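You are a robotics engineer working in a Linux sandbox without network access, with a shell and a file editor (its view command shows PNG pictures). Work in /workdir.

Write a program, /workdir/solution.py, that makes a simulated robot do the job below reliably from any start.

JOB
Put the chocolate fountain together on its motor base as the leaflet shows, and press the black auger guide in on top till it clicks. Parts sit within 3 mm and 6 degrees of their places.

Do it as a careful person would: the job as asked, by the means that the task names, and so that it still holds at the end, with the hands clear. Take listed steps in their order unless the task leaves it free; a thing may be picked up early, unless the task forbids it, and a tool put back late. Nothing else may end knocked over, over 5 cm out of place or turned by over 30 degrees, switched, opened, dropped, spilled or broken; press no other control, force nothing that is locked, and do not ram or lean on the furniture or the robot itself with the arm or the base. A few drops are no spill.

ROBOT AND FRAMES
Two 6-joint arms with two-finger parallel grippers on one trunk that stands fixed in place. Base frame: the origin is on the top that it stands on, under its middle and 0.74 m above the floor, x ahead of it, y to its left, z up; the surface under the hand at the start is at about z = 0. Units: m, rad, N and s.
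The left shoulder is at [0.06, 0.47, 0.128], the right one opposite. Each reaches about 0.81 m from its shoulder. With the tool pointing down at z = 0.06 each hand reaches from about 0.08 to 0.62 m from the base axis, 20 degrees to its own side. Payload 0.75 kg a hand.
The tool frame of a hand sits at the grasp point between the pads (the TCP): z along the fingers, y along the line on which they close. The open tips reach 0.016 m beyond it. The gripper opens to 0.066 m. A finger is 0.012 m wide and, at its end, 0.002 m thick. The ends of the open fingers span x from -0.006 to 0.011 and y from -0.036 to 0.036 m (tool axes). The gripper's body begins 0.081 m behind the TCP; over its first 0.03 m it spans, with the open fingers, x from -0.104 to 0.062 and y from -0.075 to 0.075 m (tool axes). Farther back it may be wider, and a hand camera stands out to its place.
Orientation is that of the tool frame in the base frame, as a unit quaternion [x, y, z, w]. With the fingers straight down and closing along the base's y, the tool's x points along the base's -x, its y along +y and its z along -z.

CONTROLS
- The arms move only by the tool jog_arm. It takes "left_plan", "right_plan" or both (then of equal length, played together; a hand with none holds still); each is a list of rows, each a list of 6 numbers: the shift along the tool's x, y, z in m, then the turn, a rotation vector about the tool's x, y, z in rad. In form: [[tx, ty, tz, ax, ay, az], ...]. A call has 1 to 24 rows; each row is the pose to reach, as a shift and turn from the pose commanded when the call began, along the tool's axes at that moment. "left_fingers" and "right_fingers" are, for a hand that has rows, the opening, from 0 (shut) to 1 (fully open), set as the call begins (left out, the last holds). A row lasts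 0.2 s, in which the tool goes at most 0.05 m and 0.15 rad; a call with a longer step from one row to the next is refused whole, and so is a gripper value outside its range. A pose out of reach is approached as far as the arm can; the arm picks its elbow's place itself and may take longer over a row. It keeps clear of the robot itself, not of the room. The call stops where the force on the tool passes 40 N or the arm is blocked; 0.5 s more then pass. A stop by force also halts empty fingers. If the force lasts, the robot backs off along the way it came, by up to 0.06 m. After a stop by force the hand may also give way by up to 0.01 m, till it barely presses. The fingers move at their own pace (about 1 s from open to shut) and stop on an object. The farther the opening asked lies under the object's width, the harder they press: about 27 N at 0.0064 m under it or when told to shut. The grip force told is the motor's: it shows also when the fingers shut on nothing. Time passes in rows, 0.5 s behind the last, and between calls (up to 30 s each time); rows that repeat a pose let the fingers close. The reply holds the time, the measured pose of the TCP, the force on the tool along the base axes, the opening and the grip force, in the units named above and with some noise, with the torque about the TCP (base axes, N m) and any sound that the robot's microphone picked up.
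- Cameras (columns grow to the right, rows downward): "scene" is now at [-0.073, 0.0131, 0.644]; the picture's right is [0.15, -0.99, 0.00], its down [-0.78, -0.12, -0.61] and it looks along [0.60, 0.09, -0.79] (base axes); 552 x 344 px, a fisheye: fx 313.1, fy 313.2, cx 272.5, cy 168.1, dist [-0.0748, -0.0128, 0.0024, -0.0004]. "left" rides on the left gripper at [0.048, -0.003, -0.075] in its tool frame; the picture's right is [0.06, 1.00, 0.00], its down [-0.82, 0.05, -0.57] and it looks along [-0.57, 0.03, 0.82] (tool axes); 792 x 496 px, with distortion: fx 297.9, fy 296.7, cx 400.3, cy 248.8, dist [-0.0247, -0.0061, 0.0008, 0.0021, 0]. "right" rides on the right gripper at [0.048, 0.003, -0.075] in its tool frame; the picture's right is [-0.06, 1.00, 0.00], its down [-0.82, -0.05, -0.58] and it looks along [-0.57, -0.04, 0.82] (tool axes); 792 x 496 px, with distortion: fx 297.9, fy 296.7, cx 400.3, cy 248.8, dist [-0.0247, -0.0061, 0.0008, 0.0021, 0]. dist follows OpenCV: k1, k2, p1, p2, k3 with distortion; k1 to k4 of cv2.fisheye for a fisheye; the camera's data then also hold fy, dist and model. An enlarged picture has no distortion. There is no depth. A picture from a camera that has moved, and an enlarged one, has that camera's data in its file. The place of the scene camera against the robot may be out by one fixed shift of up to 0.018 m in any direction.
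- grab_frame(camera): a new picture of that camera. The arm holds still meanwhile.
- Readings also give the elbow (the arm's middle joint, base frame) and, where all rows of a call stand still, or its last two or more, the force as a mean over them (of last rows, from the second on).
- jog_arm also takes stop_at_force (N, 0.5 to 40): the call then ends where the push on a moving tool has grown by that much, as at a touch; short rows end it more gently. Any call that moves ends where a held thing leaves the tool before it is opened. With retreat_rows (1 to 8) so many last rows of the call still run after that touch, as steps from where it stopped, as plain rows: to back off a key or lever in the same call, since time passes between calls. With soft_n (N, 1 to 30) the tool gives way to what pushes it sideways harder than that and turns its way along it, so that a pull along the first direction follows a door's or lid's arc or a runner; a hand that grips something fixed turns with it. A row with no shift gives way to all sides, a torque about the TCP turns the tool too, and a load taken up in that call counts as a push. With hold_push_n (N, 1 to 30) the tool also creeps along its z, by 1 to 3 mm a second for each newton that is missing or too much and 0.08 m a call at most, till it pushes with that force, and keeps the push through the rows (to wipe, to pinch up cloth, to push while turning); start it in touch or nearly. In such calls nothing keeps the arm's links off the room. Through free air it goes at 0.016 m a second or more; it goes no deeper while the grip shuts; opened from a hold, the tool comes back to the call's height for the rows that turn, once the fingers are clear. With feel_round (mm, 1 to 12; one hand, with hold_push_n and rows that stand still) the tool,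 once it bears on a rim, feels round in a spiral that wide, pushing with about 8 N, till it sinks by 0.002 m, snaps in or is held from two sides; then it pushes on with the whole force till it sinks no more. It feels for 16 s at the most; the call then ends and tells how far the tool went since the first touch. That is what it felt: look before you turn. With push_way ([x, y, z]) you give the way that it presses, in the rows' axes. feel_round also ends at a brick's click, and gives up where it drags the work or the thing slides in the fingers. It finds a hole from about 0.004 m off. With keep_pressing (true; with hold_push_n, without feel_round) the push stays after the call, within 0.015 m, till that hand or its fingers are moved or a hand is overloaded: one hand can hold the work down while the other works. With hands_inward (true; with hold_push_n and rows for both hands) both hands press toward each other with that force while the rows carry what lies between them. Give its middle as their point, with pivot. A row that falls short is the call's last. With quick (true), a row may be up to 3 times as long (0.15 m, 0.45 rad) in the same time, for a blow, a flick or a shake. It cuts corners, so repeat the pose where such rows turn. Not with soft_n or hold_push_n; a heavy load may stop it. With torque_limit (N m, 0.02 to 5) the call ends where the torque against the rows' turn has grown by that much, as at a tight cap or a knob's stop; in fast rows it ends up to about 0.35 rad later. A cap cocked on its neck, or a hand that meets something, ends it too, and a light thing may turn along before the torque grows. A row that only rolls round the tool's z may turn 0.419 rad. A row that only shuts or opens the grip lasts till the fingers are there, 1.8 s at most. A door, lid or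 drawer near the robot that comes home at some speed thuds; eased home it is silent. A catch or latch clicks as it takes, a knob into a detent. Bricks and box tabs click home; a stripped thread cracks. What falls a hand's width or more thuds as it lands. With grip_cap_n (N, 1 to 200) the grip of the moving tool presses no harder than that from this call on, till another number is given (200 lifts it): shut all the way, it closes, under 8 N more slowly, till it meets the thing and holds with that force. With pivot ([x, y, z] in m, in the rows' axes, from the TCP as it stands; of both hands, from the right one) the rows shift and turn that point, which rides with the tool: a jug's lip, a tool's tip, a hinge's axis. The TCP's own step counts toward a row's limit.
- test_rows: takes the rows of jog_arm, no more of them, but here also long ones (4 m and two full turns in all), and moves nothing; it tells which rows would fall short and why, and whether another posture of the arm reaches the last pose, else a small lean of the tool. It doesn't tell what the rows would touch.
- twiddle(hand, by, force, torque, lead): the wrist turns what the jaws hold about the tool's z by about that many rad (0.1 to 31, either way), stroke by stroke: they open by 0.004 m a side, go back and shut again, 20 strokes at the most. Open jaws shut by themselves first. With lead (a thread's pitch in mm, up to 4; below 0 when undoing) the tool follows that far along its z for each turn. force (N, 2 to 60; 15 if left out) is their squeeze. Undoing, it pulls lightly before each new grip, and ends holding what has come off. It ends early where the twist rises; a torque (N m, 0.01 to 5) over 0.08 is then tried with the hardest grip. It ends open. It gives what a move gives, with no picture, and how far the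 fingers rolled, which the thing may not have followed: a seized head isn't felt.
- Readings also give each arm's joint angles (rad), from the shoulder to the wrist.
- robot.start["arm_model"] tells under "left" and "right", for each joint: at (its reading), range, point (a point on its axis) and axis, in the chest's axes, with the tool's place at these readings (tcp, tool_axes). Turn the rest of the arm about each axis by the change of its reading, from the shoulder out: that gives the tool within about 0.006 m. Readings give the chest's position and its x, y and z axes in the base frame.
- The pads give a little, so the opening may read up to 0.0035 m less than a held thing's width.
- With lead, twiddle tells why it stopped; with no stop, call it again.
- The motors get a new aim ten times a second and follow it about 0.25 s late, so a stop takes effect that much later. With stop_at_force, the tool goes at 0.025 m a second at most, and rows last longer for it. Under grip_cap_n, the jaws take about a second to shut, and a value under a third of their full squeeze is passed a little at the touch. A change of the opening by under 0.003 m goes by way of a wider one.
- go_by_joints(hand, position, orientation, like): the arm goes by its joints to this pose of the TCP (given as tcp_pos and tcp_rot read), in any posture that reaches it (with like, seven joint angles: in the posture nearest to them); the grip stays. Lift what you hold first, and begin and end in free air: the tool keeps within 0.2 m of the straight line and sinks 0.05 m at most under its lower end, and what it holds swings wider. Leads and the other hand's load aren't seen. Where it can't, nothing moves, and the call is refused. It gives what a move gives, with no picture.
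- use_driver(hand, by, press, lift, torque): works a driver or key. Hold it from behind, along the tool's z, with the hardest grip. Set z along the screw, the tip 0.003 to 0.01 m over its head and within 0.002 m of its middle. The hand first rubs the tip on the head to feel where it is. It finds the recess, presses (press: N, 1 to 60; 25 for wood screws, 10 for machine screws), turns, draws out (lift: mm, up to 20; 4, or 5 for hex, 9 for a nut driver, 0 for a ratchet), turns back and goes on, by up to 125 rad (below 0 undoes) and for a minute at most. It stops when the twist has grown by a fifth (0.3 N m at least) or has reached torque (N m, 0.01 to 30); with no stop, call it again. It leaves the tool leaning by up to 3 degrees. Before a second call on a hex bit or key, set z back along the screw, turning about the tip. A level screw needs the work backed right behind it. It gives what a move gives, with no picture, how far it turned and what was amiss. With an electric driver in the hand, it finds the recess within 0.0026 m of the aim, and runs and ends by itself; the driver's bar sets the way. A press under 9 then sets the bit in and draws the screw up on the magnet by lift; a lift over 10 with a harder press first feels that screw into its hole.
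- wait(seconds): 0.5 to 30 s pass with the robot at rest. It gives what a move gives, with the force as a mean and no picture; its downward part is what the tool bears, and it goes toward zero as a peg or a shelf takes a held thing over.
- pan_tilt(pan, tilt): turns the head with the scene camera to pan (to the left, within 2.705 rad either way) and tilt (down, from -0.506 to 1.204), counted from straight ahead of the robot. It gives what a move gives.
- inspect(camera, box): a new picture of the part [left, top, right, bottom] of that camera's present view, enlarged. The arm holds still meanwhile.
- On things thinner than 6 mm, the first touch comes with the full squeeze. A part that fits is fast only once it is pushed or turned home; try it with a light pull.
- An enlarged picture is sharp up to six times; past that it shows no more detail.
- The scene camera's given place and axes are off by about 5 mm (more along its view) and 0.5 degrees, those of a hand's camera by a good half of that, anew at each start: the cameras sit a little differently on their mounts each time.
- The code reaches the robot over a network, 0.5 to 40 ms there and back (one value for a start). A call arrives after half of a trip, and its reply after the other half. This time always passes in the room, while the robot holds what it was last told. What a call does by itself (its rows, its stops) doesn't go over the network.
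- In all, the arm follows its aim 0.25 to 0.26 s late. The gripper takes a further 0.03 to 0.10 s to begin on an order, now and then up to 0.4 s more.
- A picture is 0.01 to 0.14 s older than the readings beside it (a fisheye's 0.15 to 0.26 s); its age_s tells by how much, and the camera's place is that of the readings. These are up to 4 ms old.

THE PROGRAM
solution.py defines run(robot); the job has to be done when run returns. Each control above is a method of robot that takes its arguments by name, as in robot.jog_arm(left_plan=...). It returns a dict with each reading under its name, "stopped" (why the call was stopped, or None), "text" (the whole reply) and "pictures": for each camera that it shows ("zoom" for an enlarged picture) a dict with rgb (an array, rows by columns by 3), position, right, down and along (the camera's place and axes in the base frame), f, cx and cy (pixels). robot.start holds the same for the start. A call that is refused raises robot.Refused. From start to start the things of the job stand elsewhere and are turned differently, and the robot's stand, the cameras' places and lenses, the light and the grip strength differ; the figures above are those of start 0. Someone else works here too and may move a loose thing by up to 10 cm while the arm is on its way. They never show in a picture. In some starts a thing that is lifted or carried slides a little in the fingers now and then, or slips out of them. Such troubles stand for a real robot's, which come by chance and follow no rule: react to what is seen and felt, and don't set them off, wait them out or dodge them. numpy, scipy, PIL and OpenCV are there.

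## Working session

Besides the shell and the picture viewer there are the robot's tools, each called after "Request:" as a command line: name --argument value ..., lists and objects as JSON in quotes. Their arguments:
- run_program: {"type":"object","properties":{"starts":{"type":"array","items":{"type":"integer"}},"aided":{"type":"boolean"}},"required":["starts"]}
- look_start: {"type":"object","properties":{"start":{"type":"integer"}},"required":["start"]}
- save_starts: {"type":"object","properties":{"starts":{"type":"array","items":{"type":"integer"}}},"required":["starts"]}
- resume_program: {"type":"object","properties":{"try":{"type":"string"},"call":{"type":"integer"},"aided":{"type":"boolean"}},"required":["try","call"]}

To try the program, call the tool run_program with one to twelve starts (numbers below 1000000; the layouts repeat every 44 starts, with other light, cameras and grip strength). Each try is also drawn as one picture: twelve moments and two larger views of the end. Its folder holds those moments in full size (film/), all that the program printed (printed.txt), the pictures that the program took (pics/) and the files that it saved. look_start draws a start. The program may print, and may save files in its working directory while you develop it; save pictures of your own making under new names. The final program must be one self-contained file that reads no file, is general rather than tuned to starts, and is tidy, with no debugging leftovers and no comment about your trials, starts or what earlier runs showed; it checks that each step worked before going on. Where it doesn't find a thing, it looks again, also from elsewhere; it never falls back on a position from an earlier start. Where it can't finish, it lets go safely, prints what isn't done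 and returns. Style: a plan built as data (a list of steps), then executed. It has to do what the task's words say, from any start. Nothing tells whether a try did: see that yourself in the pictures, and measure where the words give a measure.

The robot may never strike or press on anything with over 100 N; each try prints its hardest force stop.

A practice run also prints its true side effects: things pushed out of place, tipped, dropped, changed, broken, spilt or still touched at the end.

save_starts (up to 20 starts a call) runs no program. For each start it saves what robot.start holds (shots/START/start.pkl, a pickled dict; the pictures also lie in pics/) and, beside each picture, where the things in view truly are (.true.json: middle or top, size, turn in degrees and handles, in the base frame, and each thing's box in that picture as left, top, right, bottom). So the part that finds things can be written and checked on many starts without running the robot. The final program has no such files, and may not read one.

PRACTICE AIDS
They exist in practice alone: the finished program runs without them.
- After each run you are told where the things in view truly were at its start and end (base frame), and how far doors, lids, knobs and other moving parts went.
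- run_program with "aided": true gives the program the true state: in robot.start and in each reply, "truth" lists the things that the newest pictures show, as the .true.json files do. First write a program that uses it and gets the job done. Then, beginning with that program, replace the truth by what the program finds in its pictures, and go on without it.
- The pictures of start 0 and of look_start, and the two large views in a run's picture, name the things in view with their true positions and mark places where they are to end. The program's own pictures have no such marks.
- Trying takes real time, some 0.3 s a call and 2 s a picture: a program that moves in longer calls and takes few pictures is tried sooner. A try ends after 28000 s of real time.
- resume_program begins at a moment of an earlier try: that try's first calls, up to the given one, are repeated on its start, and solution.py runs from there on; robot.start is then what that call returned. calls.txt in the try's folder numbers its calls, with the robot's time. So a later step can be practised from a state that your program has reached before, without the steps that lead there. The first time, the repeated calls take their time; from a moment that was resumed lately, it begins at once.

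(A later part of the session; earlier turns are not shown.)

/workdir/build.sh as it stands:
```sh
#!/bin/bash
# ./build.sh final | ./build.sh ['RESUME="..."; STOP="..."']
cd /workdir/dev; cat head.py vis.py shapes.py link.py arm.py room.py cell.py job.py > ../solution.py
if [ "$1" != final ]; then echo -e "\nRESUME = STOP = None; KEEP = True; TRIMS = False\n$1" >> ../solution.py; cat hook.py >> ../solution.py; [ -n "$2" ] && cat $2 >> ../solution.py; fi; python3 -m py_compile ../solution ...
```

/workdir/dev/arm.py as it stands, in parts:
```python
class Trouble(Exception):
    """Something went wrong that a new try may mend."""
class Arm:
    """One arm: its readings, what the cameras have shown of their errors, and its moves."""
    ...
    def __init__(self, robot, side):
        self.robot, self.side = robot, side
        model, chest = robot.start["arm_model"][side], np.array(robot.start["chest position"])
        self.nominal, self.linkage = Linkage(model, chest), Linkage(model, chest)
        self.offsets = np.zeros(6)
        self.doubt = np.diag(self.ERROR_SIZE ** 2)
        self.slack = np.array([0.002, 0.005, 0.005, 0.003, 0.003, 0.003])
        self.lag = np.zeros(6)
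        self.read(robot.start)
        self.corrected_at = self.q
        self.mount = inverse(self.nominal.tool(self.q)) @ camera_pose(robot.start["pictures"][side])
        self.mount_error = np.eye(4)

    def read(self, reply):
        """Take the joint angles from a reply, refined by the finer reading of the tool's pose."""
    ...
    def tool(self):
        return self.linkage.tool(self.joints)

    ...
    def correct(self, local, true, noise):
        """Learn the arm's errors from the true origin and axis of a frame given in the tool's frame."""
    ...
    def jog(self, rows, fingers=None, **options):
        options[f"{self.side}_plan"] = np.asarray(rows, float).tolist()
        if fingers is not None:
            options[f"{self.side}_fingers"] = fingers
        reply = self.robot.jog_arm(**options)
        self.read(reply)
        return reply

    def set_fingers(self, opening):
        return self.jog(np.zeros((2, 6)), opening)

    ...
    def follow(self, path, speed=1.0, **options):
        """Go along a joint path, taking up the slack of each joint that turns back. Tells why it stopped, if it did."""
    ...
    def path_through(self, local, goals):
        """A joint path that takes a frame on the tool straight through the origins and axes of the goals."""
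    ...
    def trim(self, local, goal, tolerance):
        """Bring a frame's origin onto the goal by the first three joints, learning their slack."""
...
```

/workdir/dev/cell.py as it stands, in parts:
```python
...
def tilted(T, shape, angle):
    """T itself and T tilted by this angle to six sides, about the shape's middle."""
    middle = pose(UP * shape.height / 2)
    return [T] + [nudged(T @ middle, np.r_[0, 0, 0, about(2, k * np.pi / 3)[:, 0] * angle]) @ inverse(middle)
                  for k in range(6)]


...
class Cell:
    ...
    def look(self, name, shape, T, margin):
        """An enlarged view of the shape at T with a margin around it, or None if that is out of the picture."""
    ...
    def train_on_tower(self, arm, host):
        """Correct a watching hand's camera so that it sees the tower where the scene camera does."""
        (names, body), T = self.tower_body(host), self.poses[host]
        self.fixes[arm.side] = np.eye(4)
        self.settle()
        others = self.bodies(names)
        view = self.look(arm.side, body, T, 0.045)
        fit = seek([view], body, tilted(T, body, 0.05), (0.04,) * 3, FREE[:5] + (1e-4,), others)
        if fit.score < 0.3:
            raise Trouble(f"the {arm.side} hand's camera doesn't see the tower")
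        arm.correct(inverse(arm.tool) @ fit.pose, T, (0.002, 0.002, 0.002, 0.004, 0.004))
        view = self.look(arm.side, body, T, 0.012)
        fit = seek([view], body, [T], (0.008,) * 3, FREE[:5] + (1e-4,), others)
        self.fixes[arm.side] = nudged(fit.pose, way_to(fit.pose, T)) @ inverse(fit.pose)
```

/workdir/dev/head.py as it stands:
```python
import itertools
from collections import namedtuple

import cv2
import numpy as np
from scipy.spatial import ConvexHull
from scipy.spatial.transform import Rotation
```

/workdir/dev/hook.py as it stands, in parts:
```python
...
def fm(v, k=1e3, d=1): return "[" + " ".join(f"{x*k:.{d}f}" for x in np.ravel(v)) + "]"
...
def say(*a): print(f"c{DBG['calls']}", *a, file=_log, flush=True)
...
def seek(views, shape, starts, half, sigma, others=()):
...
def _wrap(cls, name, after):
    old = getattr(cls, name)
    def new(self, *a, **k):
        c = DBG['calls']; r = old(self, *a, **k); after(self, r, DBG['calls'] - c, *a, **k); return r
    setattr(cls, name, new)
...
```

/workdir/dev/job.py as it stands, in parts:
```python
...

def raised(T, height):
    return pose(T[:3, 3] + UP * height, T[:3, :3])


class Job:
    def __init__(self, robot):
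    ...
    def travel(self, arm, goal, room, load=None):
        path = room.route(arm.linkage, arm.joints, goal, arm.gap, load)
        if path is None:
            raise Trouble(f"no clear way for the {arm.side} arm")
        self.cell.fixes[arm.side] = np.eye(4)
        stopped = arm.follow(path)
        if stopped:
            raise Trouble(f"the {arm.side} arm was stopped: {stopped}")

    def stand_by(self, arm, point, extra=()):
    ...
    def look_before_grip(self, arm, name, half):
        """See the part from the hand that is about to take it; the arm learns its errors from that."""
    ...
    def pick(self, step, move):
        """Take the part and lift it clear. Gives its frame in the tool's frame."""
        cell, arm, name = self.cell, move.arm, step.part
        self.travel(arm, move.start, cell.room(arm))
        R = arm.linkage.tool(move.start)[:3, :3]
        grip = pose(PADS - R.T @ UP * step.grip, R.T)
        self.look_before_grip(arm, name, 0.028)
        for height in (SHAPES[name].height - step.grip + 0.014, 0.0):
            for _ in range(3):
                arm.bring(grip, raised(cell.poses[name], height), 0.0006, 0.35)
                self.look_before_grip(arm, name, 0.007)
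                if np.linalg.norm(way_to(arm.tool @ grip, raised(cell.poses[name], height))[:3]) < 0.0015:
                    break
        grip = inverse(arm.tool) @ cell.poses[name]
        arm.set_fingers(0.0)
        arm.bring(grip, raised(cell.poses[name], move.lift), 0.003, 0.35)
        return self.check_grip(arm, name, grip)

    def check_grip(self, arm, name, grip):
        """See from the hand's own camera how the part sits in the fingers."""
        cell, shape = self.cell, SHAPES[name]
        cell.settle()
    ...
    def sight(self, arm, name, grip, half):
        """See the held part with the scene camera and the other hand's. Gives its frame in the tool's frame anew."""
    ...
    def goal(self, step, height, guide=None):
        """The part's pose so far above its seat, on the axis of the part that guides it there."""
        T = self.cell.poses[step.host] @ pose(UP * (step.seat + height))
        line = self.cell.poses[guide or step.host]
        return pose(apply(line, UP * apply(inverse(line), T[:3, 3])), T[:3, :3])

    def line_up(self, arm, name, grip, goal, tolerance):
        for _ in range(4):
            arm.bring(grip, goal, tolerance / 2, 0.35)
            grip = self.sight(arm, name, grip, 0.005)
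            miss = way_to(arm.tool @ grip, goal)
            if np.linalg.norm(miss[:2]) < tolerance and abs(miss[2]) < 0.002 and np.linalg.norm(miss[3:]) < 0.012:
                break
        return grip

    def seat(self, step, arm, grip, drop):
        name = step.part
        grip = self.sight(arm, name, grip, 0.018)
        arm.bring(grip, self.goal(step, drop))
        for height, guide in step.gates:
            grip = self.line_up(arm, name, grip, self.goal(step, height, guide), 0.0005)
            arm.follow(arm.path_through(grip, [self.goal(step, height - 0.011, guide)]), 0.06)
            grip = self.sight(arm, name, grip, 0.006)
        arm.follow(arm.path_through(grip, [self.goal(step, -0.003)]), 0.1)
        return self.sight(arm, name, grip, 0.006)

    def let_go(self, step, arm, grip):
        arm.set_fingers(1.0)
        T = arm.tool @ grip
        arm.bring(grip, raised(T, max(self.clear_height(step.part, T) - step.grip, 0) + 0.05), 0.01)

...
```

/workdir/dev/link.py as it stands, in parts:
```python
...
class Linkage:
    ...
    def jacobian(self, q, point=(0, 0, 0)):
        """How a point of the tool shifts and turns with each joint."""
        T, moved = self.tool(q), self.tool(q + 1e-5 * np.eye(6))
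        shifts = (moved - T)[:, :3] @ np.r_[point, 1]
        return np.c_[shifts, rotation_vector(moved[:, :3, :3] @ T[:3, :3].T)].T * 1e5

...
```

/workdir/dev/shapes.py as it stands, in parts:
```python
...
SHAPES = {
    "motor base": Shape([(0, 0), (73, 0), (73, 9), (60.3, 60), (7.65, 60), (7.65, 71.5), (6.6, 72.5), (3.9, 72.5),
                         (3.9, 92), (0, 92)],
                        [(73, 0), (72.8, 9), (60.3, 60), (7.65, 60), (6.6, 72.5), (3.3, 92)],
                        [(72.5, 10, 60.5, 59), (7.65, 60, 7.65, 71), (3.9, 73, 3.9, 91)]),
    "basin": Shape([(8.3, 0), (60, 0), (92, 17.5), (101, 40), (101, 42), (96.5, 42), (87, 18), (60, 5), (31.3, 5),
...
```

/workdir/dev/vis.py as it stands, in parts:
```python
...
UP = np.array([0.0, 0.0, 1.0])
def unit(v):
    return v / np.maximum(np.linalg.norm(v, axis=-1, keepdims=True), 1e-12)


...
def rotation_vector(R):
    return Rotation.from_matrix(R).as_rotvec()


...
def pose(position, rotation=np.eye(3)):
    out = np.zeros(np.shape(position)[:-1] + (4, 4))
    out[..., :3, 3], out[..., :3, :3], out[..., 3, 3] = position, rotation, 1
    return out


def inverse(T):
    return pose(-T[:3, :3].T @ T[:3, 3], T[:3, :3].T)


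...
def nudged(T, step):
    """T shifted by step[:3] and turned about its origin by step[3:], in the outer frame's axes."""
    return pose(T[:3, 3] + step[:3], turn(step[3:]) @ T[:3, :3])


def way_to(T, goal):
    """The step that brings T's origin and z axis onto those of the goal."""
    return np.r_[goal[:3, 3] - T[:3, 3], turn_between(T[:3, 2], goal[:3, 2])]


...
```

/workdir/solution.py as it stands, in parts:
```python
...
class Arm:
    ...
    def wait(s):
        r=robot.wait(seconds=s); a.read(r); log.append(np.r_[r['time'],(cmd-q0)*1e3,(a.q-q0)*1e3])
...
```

View /workdir/start0/pics/000_scene.png

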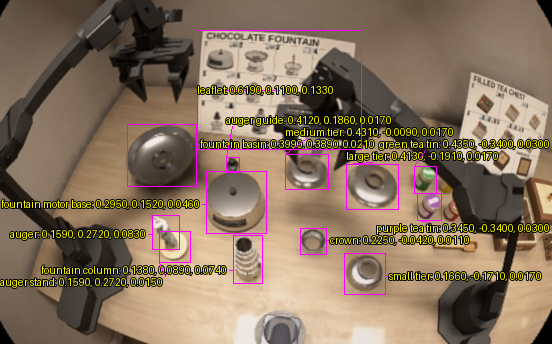

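```bash
cd /workdir; cat runs/012_start3/dbg.txt | head -60; tail -40 solution.py; cat runs/012_start3/calls.txt | sed -n 25,45p | cut -c1-200
```

```text
c1   follow left travel miss [0.9 -1.9 0.2 16.2 1.4] F [4.6 0.8 2.3] gap [66.0]
c2   follow right travel miss [0.6 -0.1 -1.1 -7.8 0.0] F [4.9 0.3 3.2] gap [66.0]
c4 #1 calibrate_hand Fingertips score 0.86 n72 moved [0.1 2.7 -5.9 -0.3 0.2] sd [0.1 0.1 0.2 1.8 2.0] 0.0s
c5 #2 calibrate_hand Fingertips score 0.84 n72 moved [2.4 0.3 -2.0 -0.4 0.3] sd [0.1 0.1 0.2 1.8 2.0] 0.0s
c13 #3 level_scene basin score 0.71 n635 moved [-0.2 -0.1 0.0 -0.2 2.8] sd [0.6 0.3 0.7 2.4 2.3] 0.0s
c14 #4 level_scene motor base score 0.82 n377 moved [1.2 0.2 -5.1 -1.9 10.9] sd [0.3 0.2 0.7 3.0 3.2] 0.0s
c15 #5 confirm large tier score 0.71 n339 moved [0.6 -0.2 -0.9 0.1 -2.7] sd [0.9 0.5 1.0 3.0 3.2] 0.0s
c16 #6 confirm medium tier score 0.82 n361 moved [0.7 -0.4 -1.2 0.6 -0.9] sd [0.7 0.2 0.9 2.8 3.1] 0.0s
c17 #7 confirm small tier score 0.88 n314 moved [0.4 -0.3 -2.0 1.2 0.2] sd [0.6 0.4 1.0 3.2 3.4] 0.0s
c18 #8 confirm auger stand score 0.82 n177 moved [0.1 0.3 -3.1 -0.7 0.2] sd [0.5 0.4 1.3 3.8 3.8] 0.0s
c19 #9 confirm crown score 0.83 n440 moved [-0.1 -0.1 -1.4 -0.6 -1.2] sd [0.2 0.2 0.9 3.6 3.6] 0.0s
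c20 #10 confirm column score 0.70 n679 moved [0.9 0.1 -3.2 0.6 -0.4] sd [0.6 0.1 0.9 1.2 2.2] 0.1s
c21 #11 confirm auger guide score 0.72 n162 moved [-0.6 0.0 0.4 -0.1 -0.8] sd [0.9 0.3 1.7 3.8 3.9] 0.0s
c22 #12 confirm auger score 0.78 n349 moved [-0.5 -0.3 -1.8 1.0 -3.0] sd [0.6 0.5 1.5 1.9 2.2] 0.2s
c22 ===== basin state_22 real 41s cpu 4s {'left': '[0 0 0 0 0 0]', 'right': '[0 0 0 0 0 0]'}
c23   follow left travel miss [0.9 -2.8 2.1 -2.9 -5.8] F [-3.9 -1.0 -4.2] gap [66.0]
c24   follow right travel miss [0.4 1.3 1.2 6.2 2.5] F [-3.0 -0.3 -1.5] gap [66.0]
c25 #13 follow_tower Stack score 0.78 n378 moved [-0.9 -0.2 -0.3 -0.5 0.9] sd [0.2 0.1 0.3 2.4 2.5] 0.1s
c25 moves basin 0.38 left [-0.59 0.06 1.93 0.00 1.01 -0.00] [-1.22 0.28 1.49 0.00 1.24 -0.00] [79.5 62.0]
c26   creep [0.4 -0.3 0.6] [0.1 0.1 0.2]
c27 #14 train_on_tower Stack score 0.64 n303 moved [-6.2 -31.5 -39.6 -75.0 24.8] sd [0.4 1.0 0.7 4.3 4.8] 0.2s
c28 #15 train_on_tower Stack score 0.64 n366 moved [0.1 -6.0 3.2 -6.8 -0.3] sd [0.2 0.6 0.4 2.7 3.1] 0.1s
c29   follow left travel miss [-1.8 1.8 -3.2 5.6 8.6] F [2.0 -0.5 2.4] gap [66.0]
c30   creep [-0.2 -0.0 -0.2] [0.1 0.2 0.3]
c31 #16 look_before_grip basin score 0.65 n425 moved [7.4 -3.1 2.6 -10.2 6.8] sd [0.1 0.1 0.2 5.6 5.7] 0.2s
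c32   follow left bring miss [-0.4 2.4 -0.3 -1.6 3.6] F [0.8 -0.7 2.4] gap [66.0]
c33   follow left trim miss [0.3 0.9 0.5 -1.4 -3.1] F [2.5 -1.8 -0.2] gap [66.0]
c34   follow left trim miss [0.5 -0.6 0.6 -3.0 -4.3] F [2.5 -2.2 -1.1] gap [66.0]
c35   follow left trim miss [-0.6 0.4 0.3 5.0 3.2] F [2.2 -2.1 -2.1] gap [66.0]
c36   follow left trim miss [1.4 -0.7 0.6 -2.3 -2.1] F [6.0 -2.6 -0.8] gap [66.0]
c37   follow left trim miss [1.3 -0.7 0.6 -0.3 -1.1] F [-3.8 1.6 0.4] gap [66.0]
c38   follow left trim miss [-0.3 0.1 1.0 -1.2 -1.6] F [-6.1 3.0 -0.6] gap [66.0]
c39   follow left trim miss [-0.8 0.2 -0.0 0.2 1.0] F [5.9 -3.4 -1.6] gap [66.0]
c39   trim 7 [-0.9 0.1 -0.0 -0.2 2.7] slack [2.7 8.7 6.3]
c40   creep [-0.1 -0.0 1.0] [0.2 0.3 0.5]
c41 #17 look_before_grip basin score 0.60 n440 moved [-0.4 0.1 -0.5 2.7 -0.7] sd [0.1 0.1 0.1 3.1 3.1] 0.1s
c42   follow left bring miss [1.2 -1.4 0.6 -5.1 -10.2] F [-2.0 0.2 1.5] gap [66.0]
c43   follow left trim miss [-0.3 -1.8 -0.1 -7.2 1.8] F [-5.5 5.2 -0.7] gap [66.0]
c44   follow left trim miss [-0.7 -0.1 -0.8 3.8 -0.4] F [-3.3 3.2 -0.5] gap [66.0]
c45   follow left trim miss [0.1 -0.2 0.4 2.6 1.0] F [1.3 -1.3 2.2] gap [66.0]
c45   trim 3 [0.0 -0.1 0.4 -4.9 -7.0] slack [3.4 9.1 5.2]
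c46   creep [-0.3 0.0 -0.4] [-0.0 0.1 0.1]
c47 #18 look_before_grip basin score 0.60 n437 moved [-0.1 0.2 0.1 1.0 -0.9] sd [0.1 0.1 0.1 3.0 3.0] 0.1s
c48   follow left bring miss [-3.1 3.7 -9.2 8.9 19.2] F [-3.2 1.7 19.9] gap [65.8]
c49   follow left trim miss [-3.3 3.6 -9.0 14.1 22.8] F [-8.9 2.8 29.4] gap [65.5]
c50   follow left trim miss [-3.3 3.5 -8.8 13.6 21.2] F [-10.5 3.8 35.7] gap [65.5]
c51 STOPPED jog_arm stopped in row 2 (left hand): the force on the tool passed its limit at 41 N (the readings are from after the stop); the commanded pose is now the measured one
c51   follow left trim miss [-3.1 3.6 -9.3 13.4 20.6] F [-2.4 0.9 4.5] gap [65.8]
c52   follow left trim miss [-3.1 3.5 -9.0 15.1 21.6] F [-2.9 -1.2 21.2] gap [65.8]
c53   follow left trim miss [-3.2 3.5 -8.9 14.1 21.6] F [-5.7 1.1 29.2] gap [65.5]
c54   follow left trim miss [-3.2 3.4 -8.7 13.3 20.5] F [-12.0 2.4 38.5] gap [65.5]
c55 STOPPED jog_arm stopped in row 2 (left hand): the force on the tool passed its limit at 40 N (the readings are from after the stop); the commanded pose is now the measured one
c55   follow left trim miss [-3.0 3.6 -9.2 12.9 20.6] F [-1.8 0.8 3.7] gap [65.8]
c55   trim 7 [-3.4 3.8 -9.2 4.2 22.2] slack [10.4 12.0 12.0]
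c57 #19 look_before_grip basin score 0.46 n439 moved [1.2 -0.8 -0.4 -2.1 0.8] sd [0.1 0.1 0.1 2.7 2.2] 0.1s
c58   follow left bring miss [-2.0 2.8 -9.7 12.9 17.0] F [-7.2 1.1 25.5] gap [65.5]
c59   follow left trim miss [-2.2 2.7 -9.6 14.6 21.0] F [-13.3 4.8 33.5] gap [65.5]
c60 STOPPED jog_arm stopped in row 2 (left hand): the force on the tool passed its limit at 43 N (the readings are from after the stop); the commanded pose is now the measured one
c60   follow left trim miss [-2.0 2.9 -10.0 13.4 20.5] F [-1.8 -0.1 3.9] gap [65.8]
c61   follow left trim miss [-2.1 2.8 -9.8 14.8 22.0] F [-7.0 0.6 20.2] gap [65.5]
    def trim(self, local, goal, tolerance):
        """Bring a frame's origin onto the goal by the first three joints, learning their slack."""
        for _ in range(7):
            miss = goal[:3, 3] - (self.tool @ local)[:3, 3]
            step = np.r_[np.linalg.solve(self.linkage.jacobian(self.joints, local[:3, 3])[:3, :3], miss), 0, 0, 0]
            step[abs(step) < 3e-4] = 0
            if np.linalg.norm(miss) < tolerance or not step.any():
                return
            way, before, turned = np.sign(step), self.q, step * self.lag < 0
            self.follow([self.joints + step])
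            short = (step - (self.q - before)) * way
            stuck = short > 0.75 * abs(step)
            self.slack = np.clip(self.slack + (turned | stuck) * np.clip(short / 2, -0.002, 0.001), 0.0005, 0.012)
            self.lag = np.where(turned & ~stuck, way * self.slack, self.lag)

    def bring(self, local, goal, tolerance=0.002, speed=0.5):
        """Take a frame on the tool straight to the goal through free air."""
        stopped = self.follow(self.path_through(local, [goal]), speed)
        if stopped:
            raise Trouble(f"the {self.side} arm was stopped: {stopped}")
        self.trim(local, goal, tolerance)
def run(robot):
    robot.start=pickle.load(open('/workdir/runs/012_start3/state_22.pkl','rb'))['start']
    a=Arm(robot,'left'); a.read(robot.wait(seconds=2)); L=a.nominal; cmd=a.q.copy(); q0=a.q.copy(); log=[]
    def go(d,hold=0):
        nonlocal cmd
        new=cmd+np.array(d,float)*1e-3; D=inverse(L.tool(cmd))@L.tool(new); cmd=new
        r=a.jog([np.r_[D[:3,3],rotation_vector(D[:3,:3])]]*(1+hold)); log.append(np.r_[r['time'],(cmd-q0)*1e3,(a.q-q0)*1e3])
    def wait(s):
        r=robot.wait(seconds=s); a.read(r); log.append(np.r_[r['time'],(cmd-q0)*1e3,(a.q-q0)*1e3])
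    one=np.array([1,-1,-1,1,1,1.])
    go(one*25); wait(.5); wait(1); wait(4)
    for k in range(14): go(-2*one)
    wait(.5); wait(1); wait(4)
    for k in range(7): go(4*one)
    wait(.5); wait(1); wait(4)
    go(-25*one); wait(.5); wait(1); wait(4)
    go(22*one); wait(.5); wait(1); wait(4)
    for k in range(8): go(.5*one)
    np.save('id.npy',np.array(log))
25 17.7 s inspect
26 19.3 s wait
27 19.3 s inspect
28 19.5 s inspect
29 23.8 s jog_arm
30 24.8 s wait
31 24.8 s inspect
32 26.7 s jog_arm
33 27.6 s jog_arm
34 28.5 s jog_arm
35 29.4 s jog_arm
36 30.4 s jog_arm
37 31.3 s jog_arm
38 32.2 s jog_arm
39 33.1 s jog_arm
40 34.1 s wait
41 34.1 s inspect
42 35.2 s jog_arm
43 36.1 s jog_arm
44 37.0 s jog_arm
45 37.9 s jog_arm
```

```bash
cd /workdir; cat > dev/x_rep.py <<'EOF'

def run(robot):
    robot.start=pickle.load(open('/workdir/runs/012_start3/state_22.pkl','rb'))['start']
    a=Arm(robot,'left'); a.read(robot.wait(seconds=1)); L=a.nominal; cmd=a.q.copy(); q0=a.q.copy(); log={}
    rng=np.random.default_rng(0)
    def go(path):
        nonlocal cmd
        D=inverse(L.tool(cmd))@L.tool(np.array(path)); cmd=path[-1]
        a.jog(np.c_[D[:,:3,3],rotation_vector(D[:,:3,:3])])
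    one=np.array([1,-1,-1,1,1,1.])
    def lin(A,n): return lambda t:[t+one*A]*3+[t+one*A*(1-k/n) for k in range(1,n+1)]+[t]
    def dith(A,n): return lambda t:[t+one*A*(1-k/n)*(-1)**k for k in range(n+1)]+[t]
    def dith2(A,n): return lambda t:[t+one*A*(1-k/n)*(-1)**k for k in range(n+1) for _ in (0,1)]
    for name,f in dict(l1=lin(.03,1),l3=lin(.03,3),l8=lin(.03,8),l16=lin(.03,16),d=dith(.025,20),d2=dith2(.02,10)).items():
        log[name]=[]
        for k in range(10):
            t=q0+rng.uniform(-.004,.004,6); go(f(t)); r=[t,a.q]
            for s in (.5,3): a.read(robot.wait(seconds=s)); r.append(a.q)
            log[name].append(r)
    pickle.dump((log,L.jacobian(q0)),open('rep.pkl','wb'))
EOF
./build.sh '' dev/x_rep.py 2>&1; cd dev; cat head.py vis.py shapes.py link.py arm.py room.py cell.py job.py > ../solution.py; echo "import pickle" >> ../solution.py; cat x_rep.py >> ../solution.py; python3 -m py_compile ../solution.py
```

```text
cat: dev/x_rep.py: No such file or directory
```

Request:
resume_program --try "012_start3" --call 31

```text
start 3: the program ran to its end; ended at 504 s after 181 calls; force stops 0; side effects: none; picture: runs/014_start3/film.png
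truly, at the start (base frame, m): fountain motor base middle [0.223, 0.036, 0.046], turned 176.0 degrees; fountain basin middle [0.383, 0.26, 0.021], turned -87.0 degrees; auger middle [0.164, 0.197, 0.083], turned -112.0 degrees; fountain column middle [0.381, 0.01, 0.074], turned -124.0 degrees; large tier middle [0.497, -0.316, 0.017], turned -11.0 degrees; medium tier middle [0.413, -0.122, 0.017], turned -94.0 degrees; small tier middle [0.272, -0.251, 0.017], turned 114.0 degrees; crown middle [0.041, -0.138, 0.011], turned 175.0 degrees; auger guide middle [0.269, -0.122, 0.017], turned -78.0 degrees; purple tea tin middle [0.345, -0.44, 0.03], turned -65.0 degrees; green tea tin middle [0.435, -0.44, 0.03], turned -92.0 degrees; auger stand middle [0.164, 0.197, 0.015], turned -112.0 degrees; red tea tin middle [0.345, -0.525, 0.03], turned -74.0 degrees; yellow tea tin middle [0.435, -0.525, 0.03], turned -101.0 degrees; leaflet middle [0.619, 0.01, 0.133], turned -90.0 degrees; tea scoop middle [0.245, -0.53, 0.009], turned -90.0 degrees
truly, at the end (base frame, m): fountain motor base middle [0.223, 0.036, 0.046], turned 176.0 degrees; fountain basin middle [0.383, 0.26, 0.021], turned -87.0 degrees; auger middle [0.164, 0.197, 0.083], turned -112.0 degrees; fountain column middle [0.381, 0.01, 0.074], turned -124.0 degrees; large tier middle [0.497, -0.316, 0.017], turned -11.0 degrees; medium tier middle [0.413, -0.122, 0.017], turned -94.0 degrees; small tier middle [0.272, -0.251, 0.017], turned 114.0 degrees; crown middle [0.041, -0.138, 0.011], turned 175.0 degrees; auger guide middle [0.269, -0.122, 0.017], turned -78.0 degrees; auger stand middle [0.164, 0.197, 0.015], turned -112.0 degrees; purple tea tin middle [0.345, -0.44, 0.03], turned -65.0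 degrees; green tea tin middle [0.435, -0.44, 0.03], turned -92.0 degrees; red tea tin middle [0.345, -0.525, 0.03], turned -74.0 degrees; leaflet middle [0.619, 0.01, 0.133], turned -90.0 degrees; tea scoop middle [0.245, -0.53, 0.009], turned -90.0 degrees; yellow tea tin middle [0.435, -0.525, 0.03], turned -101.0 degrees
```

```bash
cd /workdir; d=$(ls -d runs/* | tail -1); echo $d; python3 -c "
import pickle,numpy as np
np.set_printoptions(precision=1,suppress=True,linewidth=170)
log,J=pickle.load(open('$d/rep.pkl','rb'))
for k,v in log.items():
    v=np.array(v)*1e3
    for i in (1,2,3):
        e=v[:,i]-v[:,0]; print(k,i,'mean',e.mean(0),'sd',e.std(0),'tcp sd',np.round((e@J.T).std(0),2))
"
```

```text
runs/014_start3
l1 1 mean [-4.2  1.7 -4.6  7.9  2.3 -7.9] sd [3.2 3.9 2.  2.8 3.1 5.4] tcp sd [1.  0.9 1.1 2.4 1.4 2.2]
l1 2 mean [-4.3  2.3 -4.3  7.3  2.5 -7.8] sd [3.2 3.9 2.  2.9 2.9 5.4] tcp sd [1.  0.9 1.  2.4 1.4 2.3]
l1 3 mean [-4.4  2.8 -3.   7.1  2.4 -7.8] sd [3.5 3.9 2.4 3.  2.9 5.5] tcp sd [1.  1.  0.9 2.3 1.6 2.4]
l3 1 mean [-2.7  0.1 -4.2  8.7  2.5 -8.8] sd [1.4 2.5 2.1 2.3 2.1 3. ] tcp sd [0.6 0.4 0.7 2.1 1.3 2.7]
l3 2 mean [-2.9  0.4 -3.9  8.6  2.6 -8.9] sd [1.5 2.4 2.1 2.4 2.2 3. ] tcp sd [0.6 0.4 0.7 2.1 1.2 2.8]
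l3 3 mean [-3.5  0.7 -2.2  8.3  2.2 -9. ] sd [1.5 2.3 2.2 2.3 2.2 3.1] tcp sd [0.6 0.5 0.7 2.1 1.2 2.7]
l8 1 mean [-2.9 -0.2 -3.6  9.8  2.4 -8.1] sd [1.1 1.5 2.2 2.  3.  2.8] tcp sd [0.4 0.4 0.6 2.2 2.  3. ]
l8 2 mean [-3.1  0.1 -3.3  9.8  2.4 -8.4] sd [1.1 1.6 2.  2.1 3.  3.1] tcp sd [0.4 0.4 0.6 2.2 2.  3.2]
l8 3 mean [-3.7  0.4 -1.9  9.6  2.4 -8.8] sd [1.2 1.7 1.8 2.  2.7 3.2] tcp sd [0.3 0.4 0.6 2.3 1.9 3.2]
l16 1 mean [-3.3  0.2 -3.8  8.8  3.1 -9.6] sd [1.6 2.4 2.3 3.3 2.6 3.5] tcp sd [0.5 0.6 0.6 3.2 2.3 2.6]
l16 2 mean [-3.4  0.3 -3.1  8.6  2.8 -9.7] sd [1.5 2.4 2.4 3.3 2.6 3.5] tcp sd [0.5 0.6 0.7 3.1 2.2 2.6]
l16 3 mean [-3.7  0.9 -2.1  8.5  3.  -9.8] sd [1.3 2.4 2.4 3.5 2.5 3.4] tcp sd [0.4 0.5 0.6 3.2 2.3 2.8]
d 1 mean [ -5.6   8.7   4.3   4.9   2.9 -10.8] sd [1.7 1.8 3.  2.1 3.  2.9] tcp sd [0.7 0.5 0.9 1.8 2.9 1.6]
d 2 mean [ -5.5   8.6   4.2   4.9   3.  -10.8] sd [1.7 1.8 3.1 2.2 3.2 3. ] tcp sd [0.7 0.5 0.8 1.7 3.  1.6]
d 3 mean [ -5.7   8.5   3.6   5.    3.  -10.8] sd [1.7 1.7 2.8 2.1 3.1 3. ] tcp sd [0.6 0.4 0.7 1.7 2.3 1.5]
d2 1 mean [ -6.7   8.3   3.2   5.3   2.7 -10.1] sd [2.  2.8 2.8 1.9 1.4 3.1] tcp sd [1.  0.8 0.9 1.8 2.8 2.5]
d2 2 mean [ -6.6   8.3   3.2   5.2   2.4 -10.1] sd [2.  2.7 2.6 1.9 1.5 3.1] tcp sd [0.9 0.8 0.8 1.7 2.6 2.4]
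d2 3 mean [ -6.5   8.2   2.6   5.3   2.7 -10.1] sd [1.9 2.5 2.6 1.9 1.7 3.2] tcp sd [0.8 0.7 0.7 1.6 2.4 2.4]
```

```bash
cd /workdir
python3 - <<'EOF'
import re
s=open('dev/arm.py').read()
i=s.index("    def trim(self")
s=s[:i]+'''    def go(self, path, speed=1.0):
        stopped = self.follow(path, speed)
        if stopped:
            raise Trouble(f"the {self.side} arm was stopped: {stopped}")

    def land(self, local, goal):
        """Back off a little and come down on the goal. The joints then trail their aims alike each time."""
        above, target = (self.path_through(local, [raised(goal, height)])[-1] for height in (0.007, 0.0))
        run = target - above
        way = np.where(abs(run) > 0.002, np.sign(run), np.where(self.lag < 0, -1, 1))
        start = target - way * np.maximum(abs(run), 0.005)
        self.go([start, target], 0.12)

    def bring(self, local, goal, tolerance=0.002, speed=0.35):
        """Take a frame on the tool straight to the goal through free air."""
        if np.linalg.norm(way_to(self.tool @ local, goal)[:3]) > 0.005:
            self.go(self.path_through(local, [goal]), speed)
        for attempt in range(4):
            miss = np.linalg.norm(way_to(self.tool @ local, goal)[:3])
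            if miss < tolerance:
                return
            if attempt and miss > 0.005:
                raise Trouble(f"something is in the {self.side} hand's way")
            self.land(local, goal)

    def press(self, way, force, feel=None):
        """Creep along a direction till the tool pushes with this force, feeling round for a hole if asked."""
        options = dict(feel_round=feel) if feel else {}
        return self.jog(np.zeros((6, 6)), hold_push_n=force, push_way=(self.tool[:3, :3].T @ way).tolist(), **options)
'''
s=s.replace("np.array([0.002, 0.005, 0.005, 0.003, 0.003, 0.003])","np.array([0.003, 0.007, 0.006, 0.004, 0.002, 0.003])")
open('dev/arm.py','w').write(s)
j=open('dev/job.py').read()
r='''def raised(T, height):
    return pose(T[:3, 3] + UP * height, T[:3, :3])


'''
j=j.replace(r,'')
v=open('dev/vis.py').read()
v=v.replace("def way_to(",r+"def way_to(")
open('dev/vis.py','w').write(v)
i=j.index("        self.look_before_grip(arm, name, 0.028)"); k=j.index("        return self.check_grip")
j=j[:i]+'''        self.look_before_grip(arm, name, 0.028)
        aside = unit(R[:, 0] * (-1, -1, 0)) * 0.022 * (name == "basin")
        arm.bring(grip, pose(aside) @ raised(cell.poses[name], SHAPES[name].height - step.grip + 0.014))
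        self.look_before_grip(arm, name, 0.008)
        arm.go(arm.path_through(grip, [pose(aside) @ raised(cell.poses[name], 0.002), cell.poses[name]]), 0.25)
        for _ in range(3):
            self.look_before_grip(arm, name, 0.007)
            miss = way_to(arm.tool @ grip, cell.poses[name])
            if np.linalg.norm(miss[:2]) < 0.0025 and abs(miss[2]) < 0.0012:
                break
            arm.land(grip, cell.poses[name])
        grip = inverse(arm.tool) @ cell.poses[name]
        arm.set_fingers(0.0)
        arm.bring(grip, raised(cell.poses[name], move.lift), 0.01)
'''+j[k:]
j=j.replace('''        stopped = arm.follow(path)
        if stopped:
            raise Trouble(f"the {arm.side} arm was stopped: {stopped}")
''','''        arm.go(path)
''')
i=j.index("    def line_up"); k=j.index("    def let_go")
j=j[:i]+'''    def line_up(self, arm, name, grip, goal, tolerance):
        for _ in range(4):
            arm.bring(grip, goal, tolerance)
            grip = self.sight(arm, name, grip, 0.005)
            miss = way_to(arm.tool @ grip, goal)
            if np.linalg.norm(miss[:2]) < tolerance and abs(miss[2]) < 0.002 and np.linalg.norm(miss[3:]) < 0.012:
                break
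        return grip

    def seat(self, step, arm, grip, drop):
        name = step.part
        grip = self.sight(arm, name, grip, 0.018)
        arm.bring(grip, self.goal(step, drop), 0.005)
        for height, guide in step.gates:
            grip = self.line_up(arm, name, grip, self.goal(step, height, guide), 0.001)
        arm.press(-UP, 8, 4)
        return self.sight(arm, name, grip, 0.006)

'''+j[k:]
open('dev/job.py','w').write(j)
c=open('dev/cell.py').read()
i=c.index("        view = self.look(arm.side, body, T, 0.045)")
c=c[:i]+'''        for half in (0.055, 0.01):
            view = self.look(arm.side, body, T, half + 0.004)
            starts = tilted(T, body, 0.05) if half > 0.01 else [T]
            fit = seek([view], body, starts, (half,) * 3, (0.02,) * 3 + (0.06, 0.06, 1e-4), others)
            if fit.score < 0.3:
                raise Trouble(f"the {arm.side} hand's camera doesn't see the tower")
            seen = inverse(self.fixes[arm.side] @ arm.tool) @ fit.pose
            if half > 0.01:
                arm.correct(seen, T, (0.002, 0.002, 0.002, 0.004, 0.004))
            self.fixes[arm.side] = nudged(arm.tool @ seen, way_to(arm.tool @ seen, T)) @ inverse(arm.tool @ seen)
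'''
open('dev/cell.py','w').write(c)
h=open('dev/hook.py').read()
h=re.sub(r"_wrap\(Arm, 'trim'.*\n","",h)
h=re.sub(r"_wrap\(Arm, 'follow'.*\n",'''_wrap(Arm, 'follow', lambda s, r, n, path, *a, **k: say("  follow", s.side, sys._getframe(3).f_code.co_name, "miss", fm(way_to(s.tool, s.linkage.tool(path[-1]))[:5]), "F", fm(s.force, 1), "gap", fm(s.gap)))
_wrap(Arm, 'press', lambda s, r, n, *a, **k: say("  press", a[1:], "F", fm(s.force, 1), "gap", fm(s.gap), [l for l in r['text'].split('\\\\n') if not l.startswith(('left_', 'right_', 'chest', 'head'))]))
''',h)
open('dev/hook.py','w').write(h)
EOF
grep -n "press" dev/hook.py | cut -c1-260; ./build.sh 'RESUME="/workdir/runs/012_start3/state_22.pkl"; STOP="column"'
```

```text
43:_wrap(Arm, 'press', lambda s, r, n, *a, **k: say("  press", a[1:], "F", fm(s.force, 1), "gap", fm(s.gap), [l for l in r['text'].split('\n') if not l.startswith(('left_', 'right_', 'chest', 'head'))]))
```

Request:
resume_program --try "012_start3" --call 22

```text
start 3: the program ran to its end; ended at 100 s after 71 calls; force stops 0; side effects: none; picture: runs/015_start3/film.png
truly, at the start (base frame, m): fountain motor base middle [0.223, 0.036, 0.046], turned 176.0 degrees; fountain basin middle [0.383, 0.26, 0.021], turned -87.0 degrees; auger middle [0.164, 0.197, 0.083], turned -112.0 degrees; fountain column middle [0.381, 0.01, 0.074], turned -124.0 degrees; large tier middle [0.497, -0.316, 0.017], turned -11.0 degrees; medium tier middle [0.413, -0.122, 0.017], turned -94.0 degrees; small tier middle [0.272, -0.251, 0.017], turned 114.0 degrees; crown middle [0.041, -0.138, 0.011], turned 175.0 degrees; auger guide middle [0.269, -0.122, 0.017], turned -78.0 degrees; purple tea tin middle [0.345, -0.44, 0.03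], turned -65.0 degrees; green tea tin middle [0.435, -0.44, 0.03], turned -92.0 degrees; auger stand middle [0.164, 0.197, 0.015], turned -112.0 degrees; red tea tin middle [0.345, -0.525, 0.03], turned -74.0 degrees; yellow tea tin middle [0.435, -0.525, 0.03], turned -101.0 degrees; leaflet middle [0.619, 0.01, 0.133], turned -90.0 degrees; tea scoop middle [0.245, -0.53, 0.009], turned -90.0 degrees
truly, at the end (base frame, m): fountain motor base middle [0.223, 0.036, 0.046], turned 176.0 degrees; fountain basin middle [0.224, 0.036, 0.083], turned -124.0 degrees; auger middle [0.164, 0.197, 0.083], turned -112.0 degrees; fountain column middle [0.381, 0.01, 0.074], turned -124.0 degrees; large tier middle [0.497, -0.316, 0.017], turned -11.0 degrees; medium tier middle [0.413, -0.122, 0.017], turned -94.0 degrees; small tier middle [0.272, -0.251, 0.017], turned 114.0 degrees; crown middle [0.041, -0.138, 0.011], turned 175.0 degrees; auger guide middle [0.269, -0.122, 0.017], turned -78.0 degrees; auger stand middle [0.164, 0.197, 0.015], turned -112.0 degrees
[name].height - step.grip + 0.014))
    ~~~~~~~~~^^^^^^^^^^^^^^^^^^^^^^^^^^^^^^^^^^^^^^^^^^^^^^^^^^^^^^^^^^^^^^^^^^^^^^^^^^^^^^^^^^^^^^^
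  File "solution.py", line 670, in bring
    raise Trouble(f"something is in the {self.side} hand's way")
<run_path>.Trouble: something is in the right hand's way
```

```bash
cd /workdir; d=$(ls -d runs/* | tail -1); echo $d; cat $d/dbg.txt | cut -c1-420
```

```text
runs/015_start3
c22 ===== basin state_22 real 16s cpu 0s {'left': '[0 0 0 0 0 0]', 'right': '[0 0 0 0 0 0]'}
c23   follow left travel miss [0.7 -2.8 2.2 2.6 -6.4] F [-4.0 0.2 -3.7] gap [66.0]
c24   follow right travel miss [-0.1 1.6 1.2 7.5 4.7] F [-0.6 -0.8 0.3] gap [66.0]
c25 #13 follow_tower Stack score 0.77 n378 moved [-0.9 -0.2 -0.3 -0.6 1.0] sd [0.2 0.1 0.3 2.4 2.5] 0.1s
c25 moves basin 0.38 left [-0.59 0.06 1.93 0.00 1.01 -0.00] [-1.22 0.28 1.49 0.00 1.24 0.00] [79.5 62.0]
c26   creep [0.4 -0.2 0.7] [0.0 0.1 0.0]
c27 #14 train_on_tower Stack score 0.66 n267 moved [-5.4 -33.4 -38.3 -76.8 24.2] sd [0.4 1.1 0.8 5.1 5.9] 0.2s
c28 #15 train_on_tower Stack score 0.64 n366 moved [0.4 -3.2 2.1 -19.0 -4.4] sd [0.2 0.7 0.4 2.8 3.2] 0.1s
c29   follow left travel miss [-1.4 1.0 -2.6 0.7 13.4] F [2.6 -0.8 3.8] gap [66.0]
c31 #16 look_before_grip basin score 0.67 n423 moved [7.4 -2.9 2.4 -9.1 8.0] sd [0.1 0.1 0.2 5.6 5.6] 0.2s
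c32   follow left bring miss [1.3 1.0 1.8 -1.7 -10.2] F [-6.7 3.6 0.1] gap [66.0]
c33   follow left land miss [-1.4 1.4 -0.5 -3.0 3.0] F [3.4 -2.6 1.7] gap [66.0]
c34   follow left land miss [0.4 0.4 -1.0 4.9 3.4] F [1.9 -2.0 3.0] gap [66.0]
c36 #17 look_before_grip basin score 0.52 n454 moved [-0.5 -0.4 -0.5 -1.0 -0.5] sd [0.1 0.1 0.1 3.0 3.2] 0.1s
c37   follow left pick miss [-0.2 -0.9 1.6 -6.0 -4.5] F [5.8 -4.2 -1.4] gap [66.0]
c39 #18 look_before_grip basin score 0.46 n440 moved [-0.7 0.7 0.2 20.1 8.2] sd [0.1 0.1 0.2 4.7 4.9] 0.1s
c40   follow left land miss [-0.4 -0.1 -2.4 2.9 8.7] F [-0.3 -0.7 1.5] gap [66.0]
c42 #19 look_before_grip basin score 0.47 n434 moved [-0.2 -0.0 -0.0 -0.3 0.5] sd [0.1 0.1 0.2 4.7 3.0] 0.1s
c43   follow left land miss [-0.2 0.4 0.1 2.0 -0.0] F [-1.1 -0.8 2.6] gap [66.0]
c45 #20 look_before_grip basin score 0.47 n443 moved [-0.4 -0.2 0.0 2.3 -1.1] sd [0.1 0.1 0.2 4.5 3.2] 0.1s
c46   fingers 0.0 gap [63.2]
c47   follow left bring miss [3.7 -2.0 7.7 -15.1 -26.9] F [0.2 0.4 -7.6] gap [63.2]
c48   creep [0.2 -0.1 0.3] [-0.1 0.2 0.1]
c49 #21 check_grip basin score 0.48 n433 moved [0.6 -1.2 -0.1 -30.7 -24.9] sd [0.1 0.1 0.2 4.4 2.8] 0.2s
c50   follow left travel miss [-1.8 -0.1 -0.4 -11.3 28.5] F [-3.2 8.7 -4.1] gap [63.2]
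c53 #22 sight basin score 0.48 n822 moved [4.8 4.3 -3.6 22.0 3.9] sd [0.1 0.2 0.1 6.2 1.5] 0.3s SEAT [-0.63 6.19 59.19 -4.52 -31.53]
c54   follow left bring miss [-0.2 -0.9 -0.8 -2.2 1.5] F [-3.4 7.5 -4.7] gap [63.2]
c55   follow left bring miss [-1.3 2.4 -2.7 9.8 -1.6] F [0.7 -1.7 0.0] gap [63.2]
c56   follow left land miss [-1.4 -1.0 1.6 -5.5 4.4] F [0.5 -0.5 -0.5] gap [63.2]
c57   follow left land miss [1.3 1.0 0.5 1.2 -2.2] F [-0.1 -1.0 0.1] gap [63.2]
c58   follow left land miss [0.1 -0.3 2.1 -0.2 -3.4] F [1.2 -3.8 -1.9] gap [63.2]
c59   follow left land miss [-0.8 -0.1 0.3 -1.9 1.1] F [1.5 -3.1 -0.5] gap [63.2]
c62 #23 sight basin score 0.47 n917 moved [-0.1 -0.3 0.3 0.9 -0.6] sd [0.1 0.1 0.1 0.9 1.2] 0.1s SEAT [0.71 -0.10 36.91 3.01 -1.33]
c63   follow left bring miss [-0.3 -0.2 -4.8 5.7 4.5] F [0.6 -1.3 0.2] gap [63.2]
c64   follow left land miss [0.7 -0.3 0.9 -4.6 -3.6] F [-0.5 -0.3 0.1] gap [63.2]
c65   follow left land miss [-0.6 -0.1 3.6 1.7 1.6] F [1.4 -3.5 -0.9] gap [63.2]
c66   follow left land miss [-1.0 -0.5 -0.4 -5.1 -2.8] F [0.9 -1.2 -0.9] gap [63.2]
c67   follow left land miss [-0.5 -0.5 2.8 -1.2 -0.6] F [1.6 -3.9 -2.1] gap [63.2]
c70 #24 sight basin score 0.48 n899 moved [0.6 -0.0 -0.2 -1.4 0.8] sd [0.1 0.1 0.1 1.0 1.2] 0.1s SEAT [0.99 0.65 12.87 0.73 0.81]
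c71   follow left land miss [0.7 1.0 -1.8 0.1 1.5] F [3.0 -3.4 -0.6] gap [63.2]
c72   follow left land miss [-0.3 -0.1 0.2 1.0 -0.7] F [2.5 -4.2 -1.8] gap [63.2]
c75 #25 sight basin score 0.47 n900 moved [-0.2 0.2 0.1 1.6 0.2] sd [0.1 0.1 0.1 1.0 1.1] 0.1s SEAT [0.02 0.35 15.76 0.73 0.56]
c76 STOPPED jog_arm stopped in row 6 (left hand): it sank and bears again, or is held from two sides; the commanded pose is now the measured one
c76   press (8, 4) F [0.4 -3.1 2.5] gap [62.9] ['time: 79.3', "left joints allow a turn about the tool's z of: [2.967, -2.967]", 'the left tool went since the first touch: [-0.0003, 0.0011, -0.0105]', 'stopped in row 6 (left hand): it sank and bears again, or is held from two sides; the commanded pose is now the measured one']
c79 #26 sight basin score 0.44 n872 moved [0.2 -0.3 1.7 21.9 -13.5] sd [0.1 0.1 0.1 3.5 2.8] 0.1s SEAT [-0.02 0.26 0.37 12.56 -16.85]
c80   fingers 1.0 gap [66.0]
c81   follow left bring miss [1.2 -1.6 4.0 -11.1 -6.6] F [-0.2 0.6 -4.2] gap [66.0]
c82   follow left travel miss [-0.2 -2.8 -1.1 37.3 -2.5] F [5.4 0.5 3.2] gap [66.0]
c84 #27 inspect basin score 0.51 n1268 moved [0.2 -0.8 0.3 -5.2 -2.2] sd [0.1 0.1 0.1 3.8 1.8] 0.1s SEAT [0.17 -0.56 0.70 7.36 -19.06]
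c84 ===== auger state_84 real 151s cpu 5s {'left': '[4 1 14 16 -7 3]', 'right': '[-3 -6 -7 75 -3 -13]'}
c85 #28 follow_tower Stack score 0.66 n686 moved [-0.0 0.1 0.3 -2.2 -0.1] sd [0.3 0.2 0.3 2.6 2.0] 0.1s
c85 moves auger 0.41 right [1.42 0.63 0.90 0.00 0.77 -0.00] [1.27 0.07 1.54 0.00 0.69 -0.00] [60.0 60.2]
c87 #29 train_on_tower Stack score 0.56 n655 moved [1.5 5.3 -3.2 8.7 46.7] sd [0.3 0.7 0.4 2.2 2.7] 0.2s
c88 #30 train_on_tower Stack score 0.53 n771 moved [-0.0 -0.6 -0.1 -2.4 0.3] sd [0.2 0.5 0.3 1.5 1.8] 0.1s
c89   follow right travel miss [-0.7 0.3 10.5 20.3 5.0] F [-2.2 -10.2 -1.5] gap [66.0]
c90   creep [-0.4 0.1 -0.4] [0.0 0.1 0.1]
c91 #31 look_before_grip auger score 0.71 n178 moved [-10.0 5.2 9.7 16.3 10.4] sd [0.4 0.7 0.4 4.7 3.5] 0.1s
c92   follow right bring miss [-2.6 -1.2 1.7 5.3 1.7] F [1.1 11.0 2.2] gap [66.0]
c93   follow right land miss [1.8 -0.9 5.5 6.4 -6.0] F [0.9 10.3 2.7] gap [66.0]
c93 Traceback (most recent call last):
  File "solution.py", line 1269, in run
    try: _run(robot)
         ~~~~^^^^^^^
  File "solution.py", line 1191, in run
    job.fit_part(step)
    ~~~~~~~~~~~~^^^^^^
  File "solution.py", line 1255, in fit_part
    DBG['step'] = step; _dump(self, step.part); return _fit_part(self, step)
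                                                       ~~~~~~~~~^^^^^^^^^^^^
  File "solution.py", line 1171, in fit_part
    grip = self.pick(step, move)
  File "solution.py", line 1092, in pick
    arm.bring(grip, pose(aside) @ raised(cell.poses[name], SHAPES[name].height - step.grip + 0.014))
    ~~~~~~~~~^^^^^^^^^^^^^^^^^^^^^^^^^^^^^^^^^^^^^^^^^^^^^^^^^^^^^^^^^^^^^^^^^^^^^^^^^^^^^^^^^^^^^^^
  File "solution.py", line 670, in bring
    raise Trouble(f"something is in the {self.side} hand's way")
<run_path>.Trouble: something is in the right hand's way

c93 END real 169s
```

```bash
cd /workdir; cat mont.py | head -30; d=runs/015_start3/dbg; python3 mont.py v/a.png 2 792 $d/021_0.jpg $d/025_0.jpg $d/025_1.jpg $d/027_1.jpg
```

```text
import sys,cv2,numpy as np,glob
def mont(files,cols,out,w=None,label=True):
    ims=[]
    for f in files:
        im=cv2.imread(f) if isinstance(f,str) else f
        if w: im=cv2.resize(im,(w,int(round(im.shape[0]*w/im.shape[1]))),interpolation=cv2.INTER_AREA if w<im.shape[1] else cv2.INTER_CUBIC)
        if label and isinstance(f,str): cv2.putText(im,f.split('/')[-1][:-4],(3,14),0,0.5,(0,255,255),1)
        ims.append(im)
    H=max(i.shape[0] for i in ims);W=max(i.shape[1] for i in ims)
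    rows=(len(ims)+cols-1)//cols
    M=np.zeros((rows*H,cols*W,3),np.uint8)
    for k,im in enumerate(ims): M[k//cols*H:k//cols*H+im.shape[0],k%cols*W:k%cols*W+im.shape[1]]=im
    cv2.imwrite(out,M)
if __name__=='__main__':
    mont(sys.argv[4:],int(sys.argv[2]),sys.argv[1],int(sys.argv[3]) or None)
```

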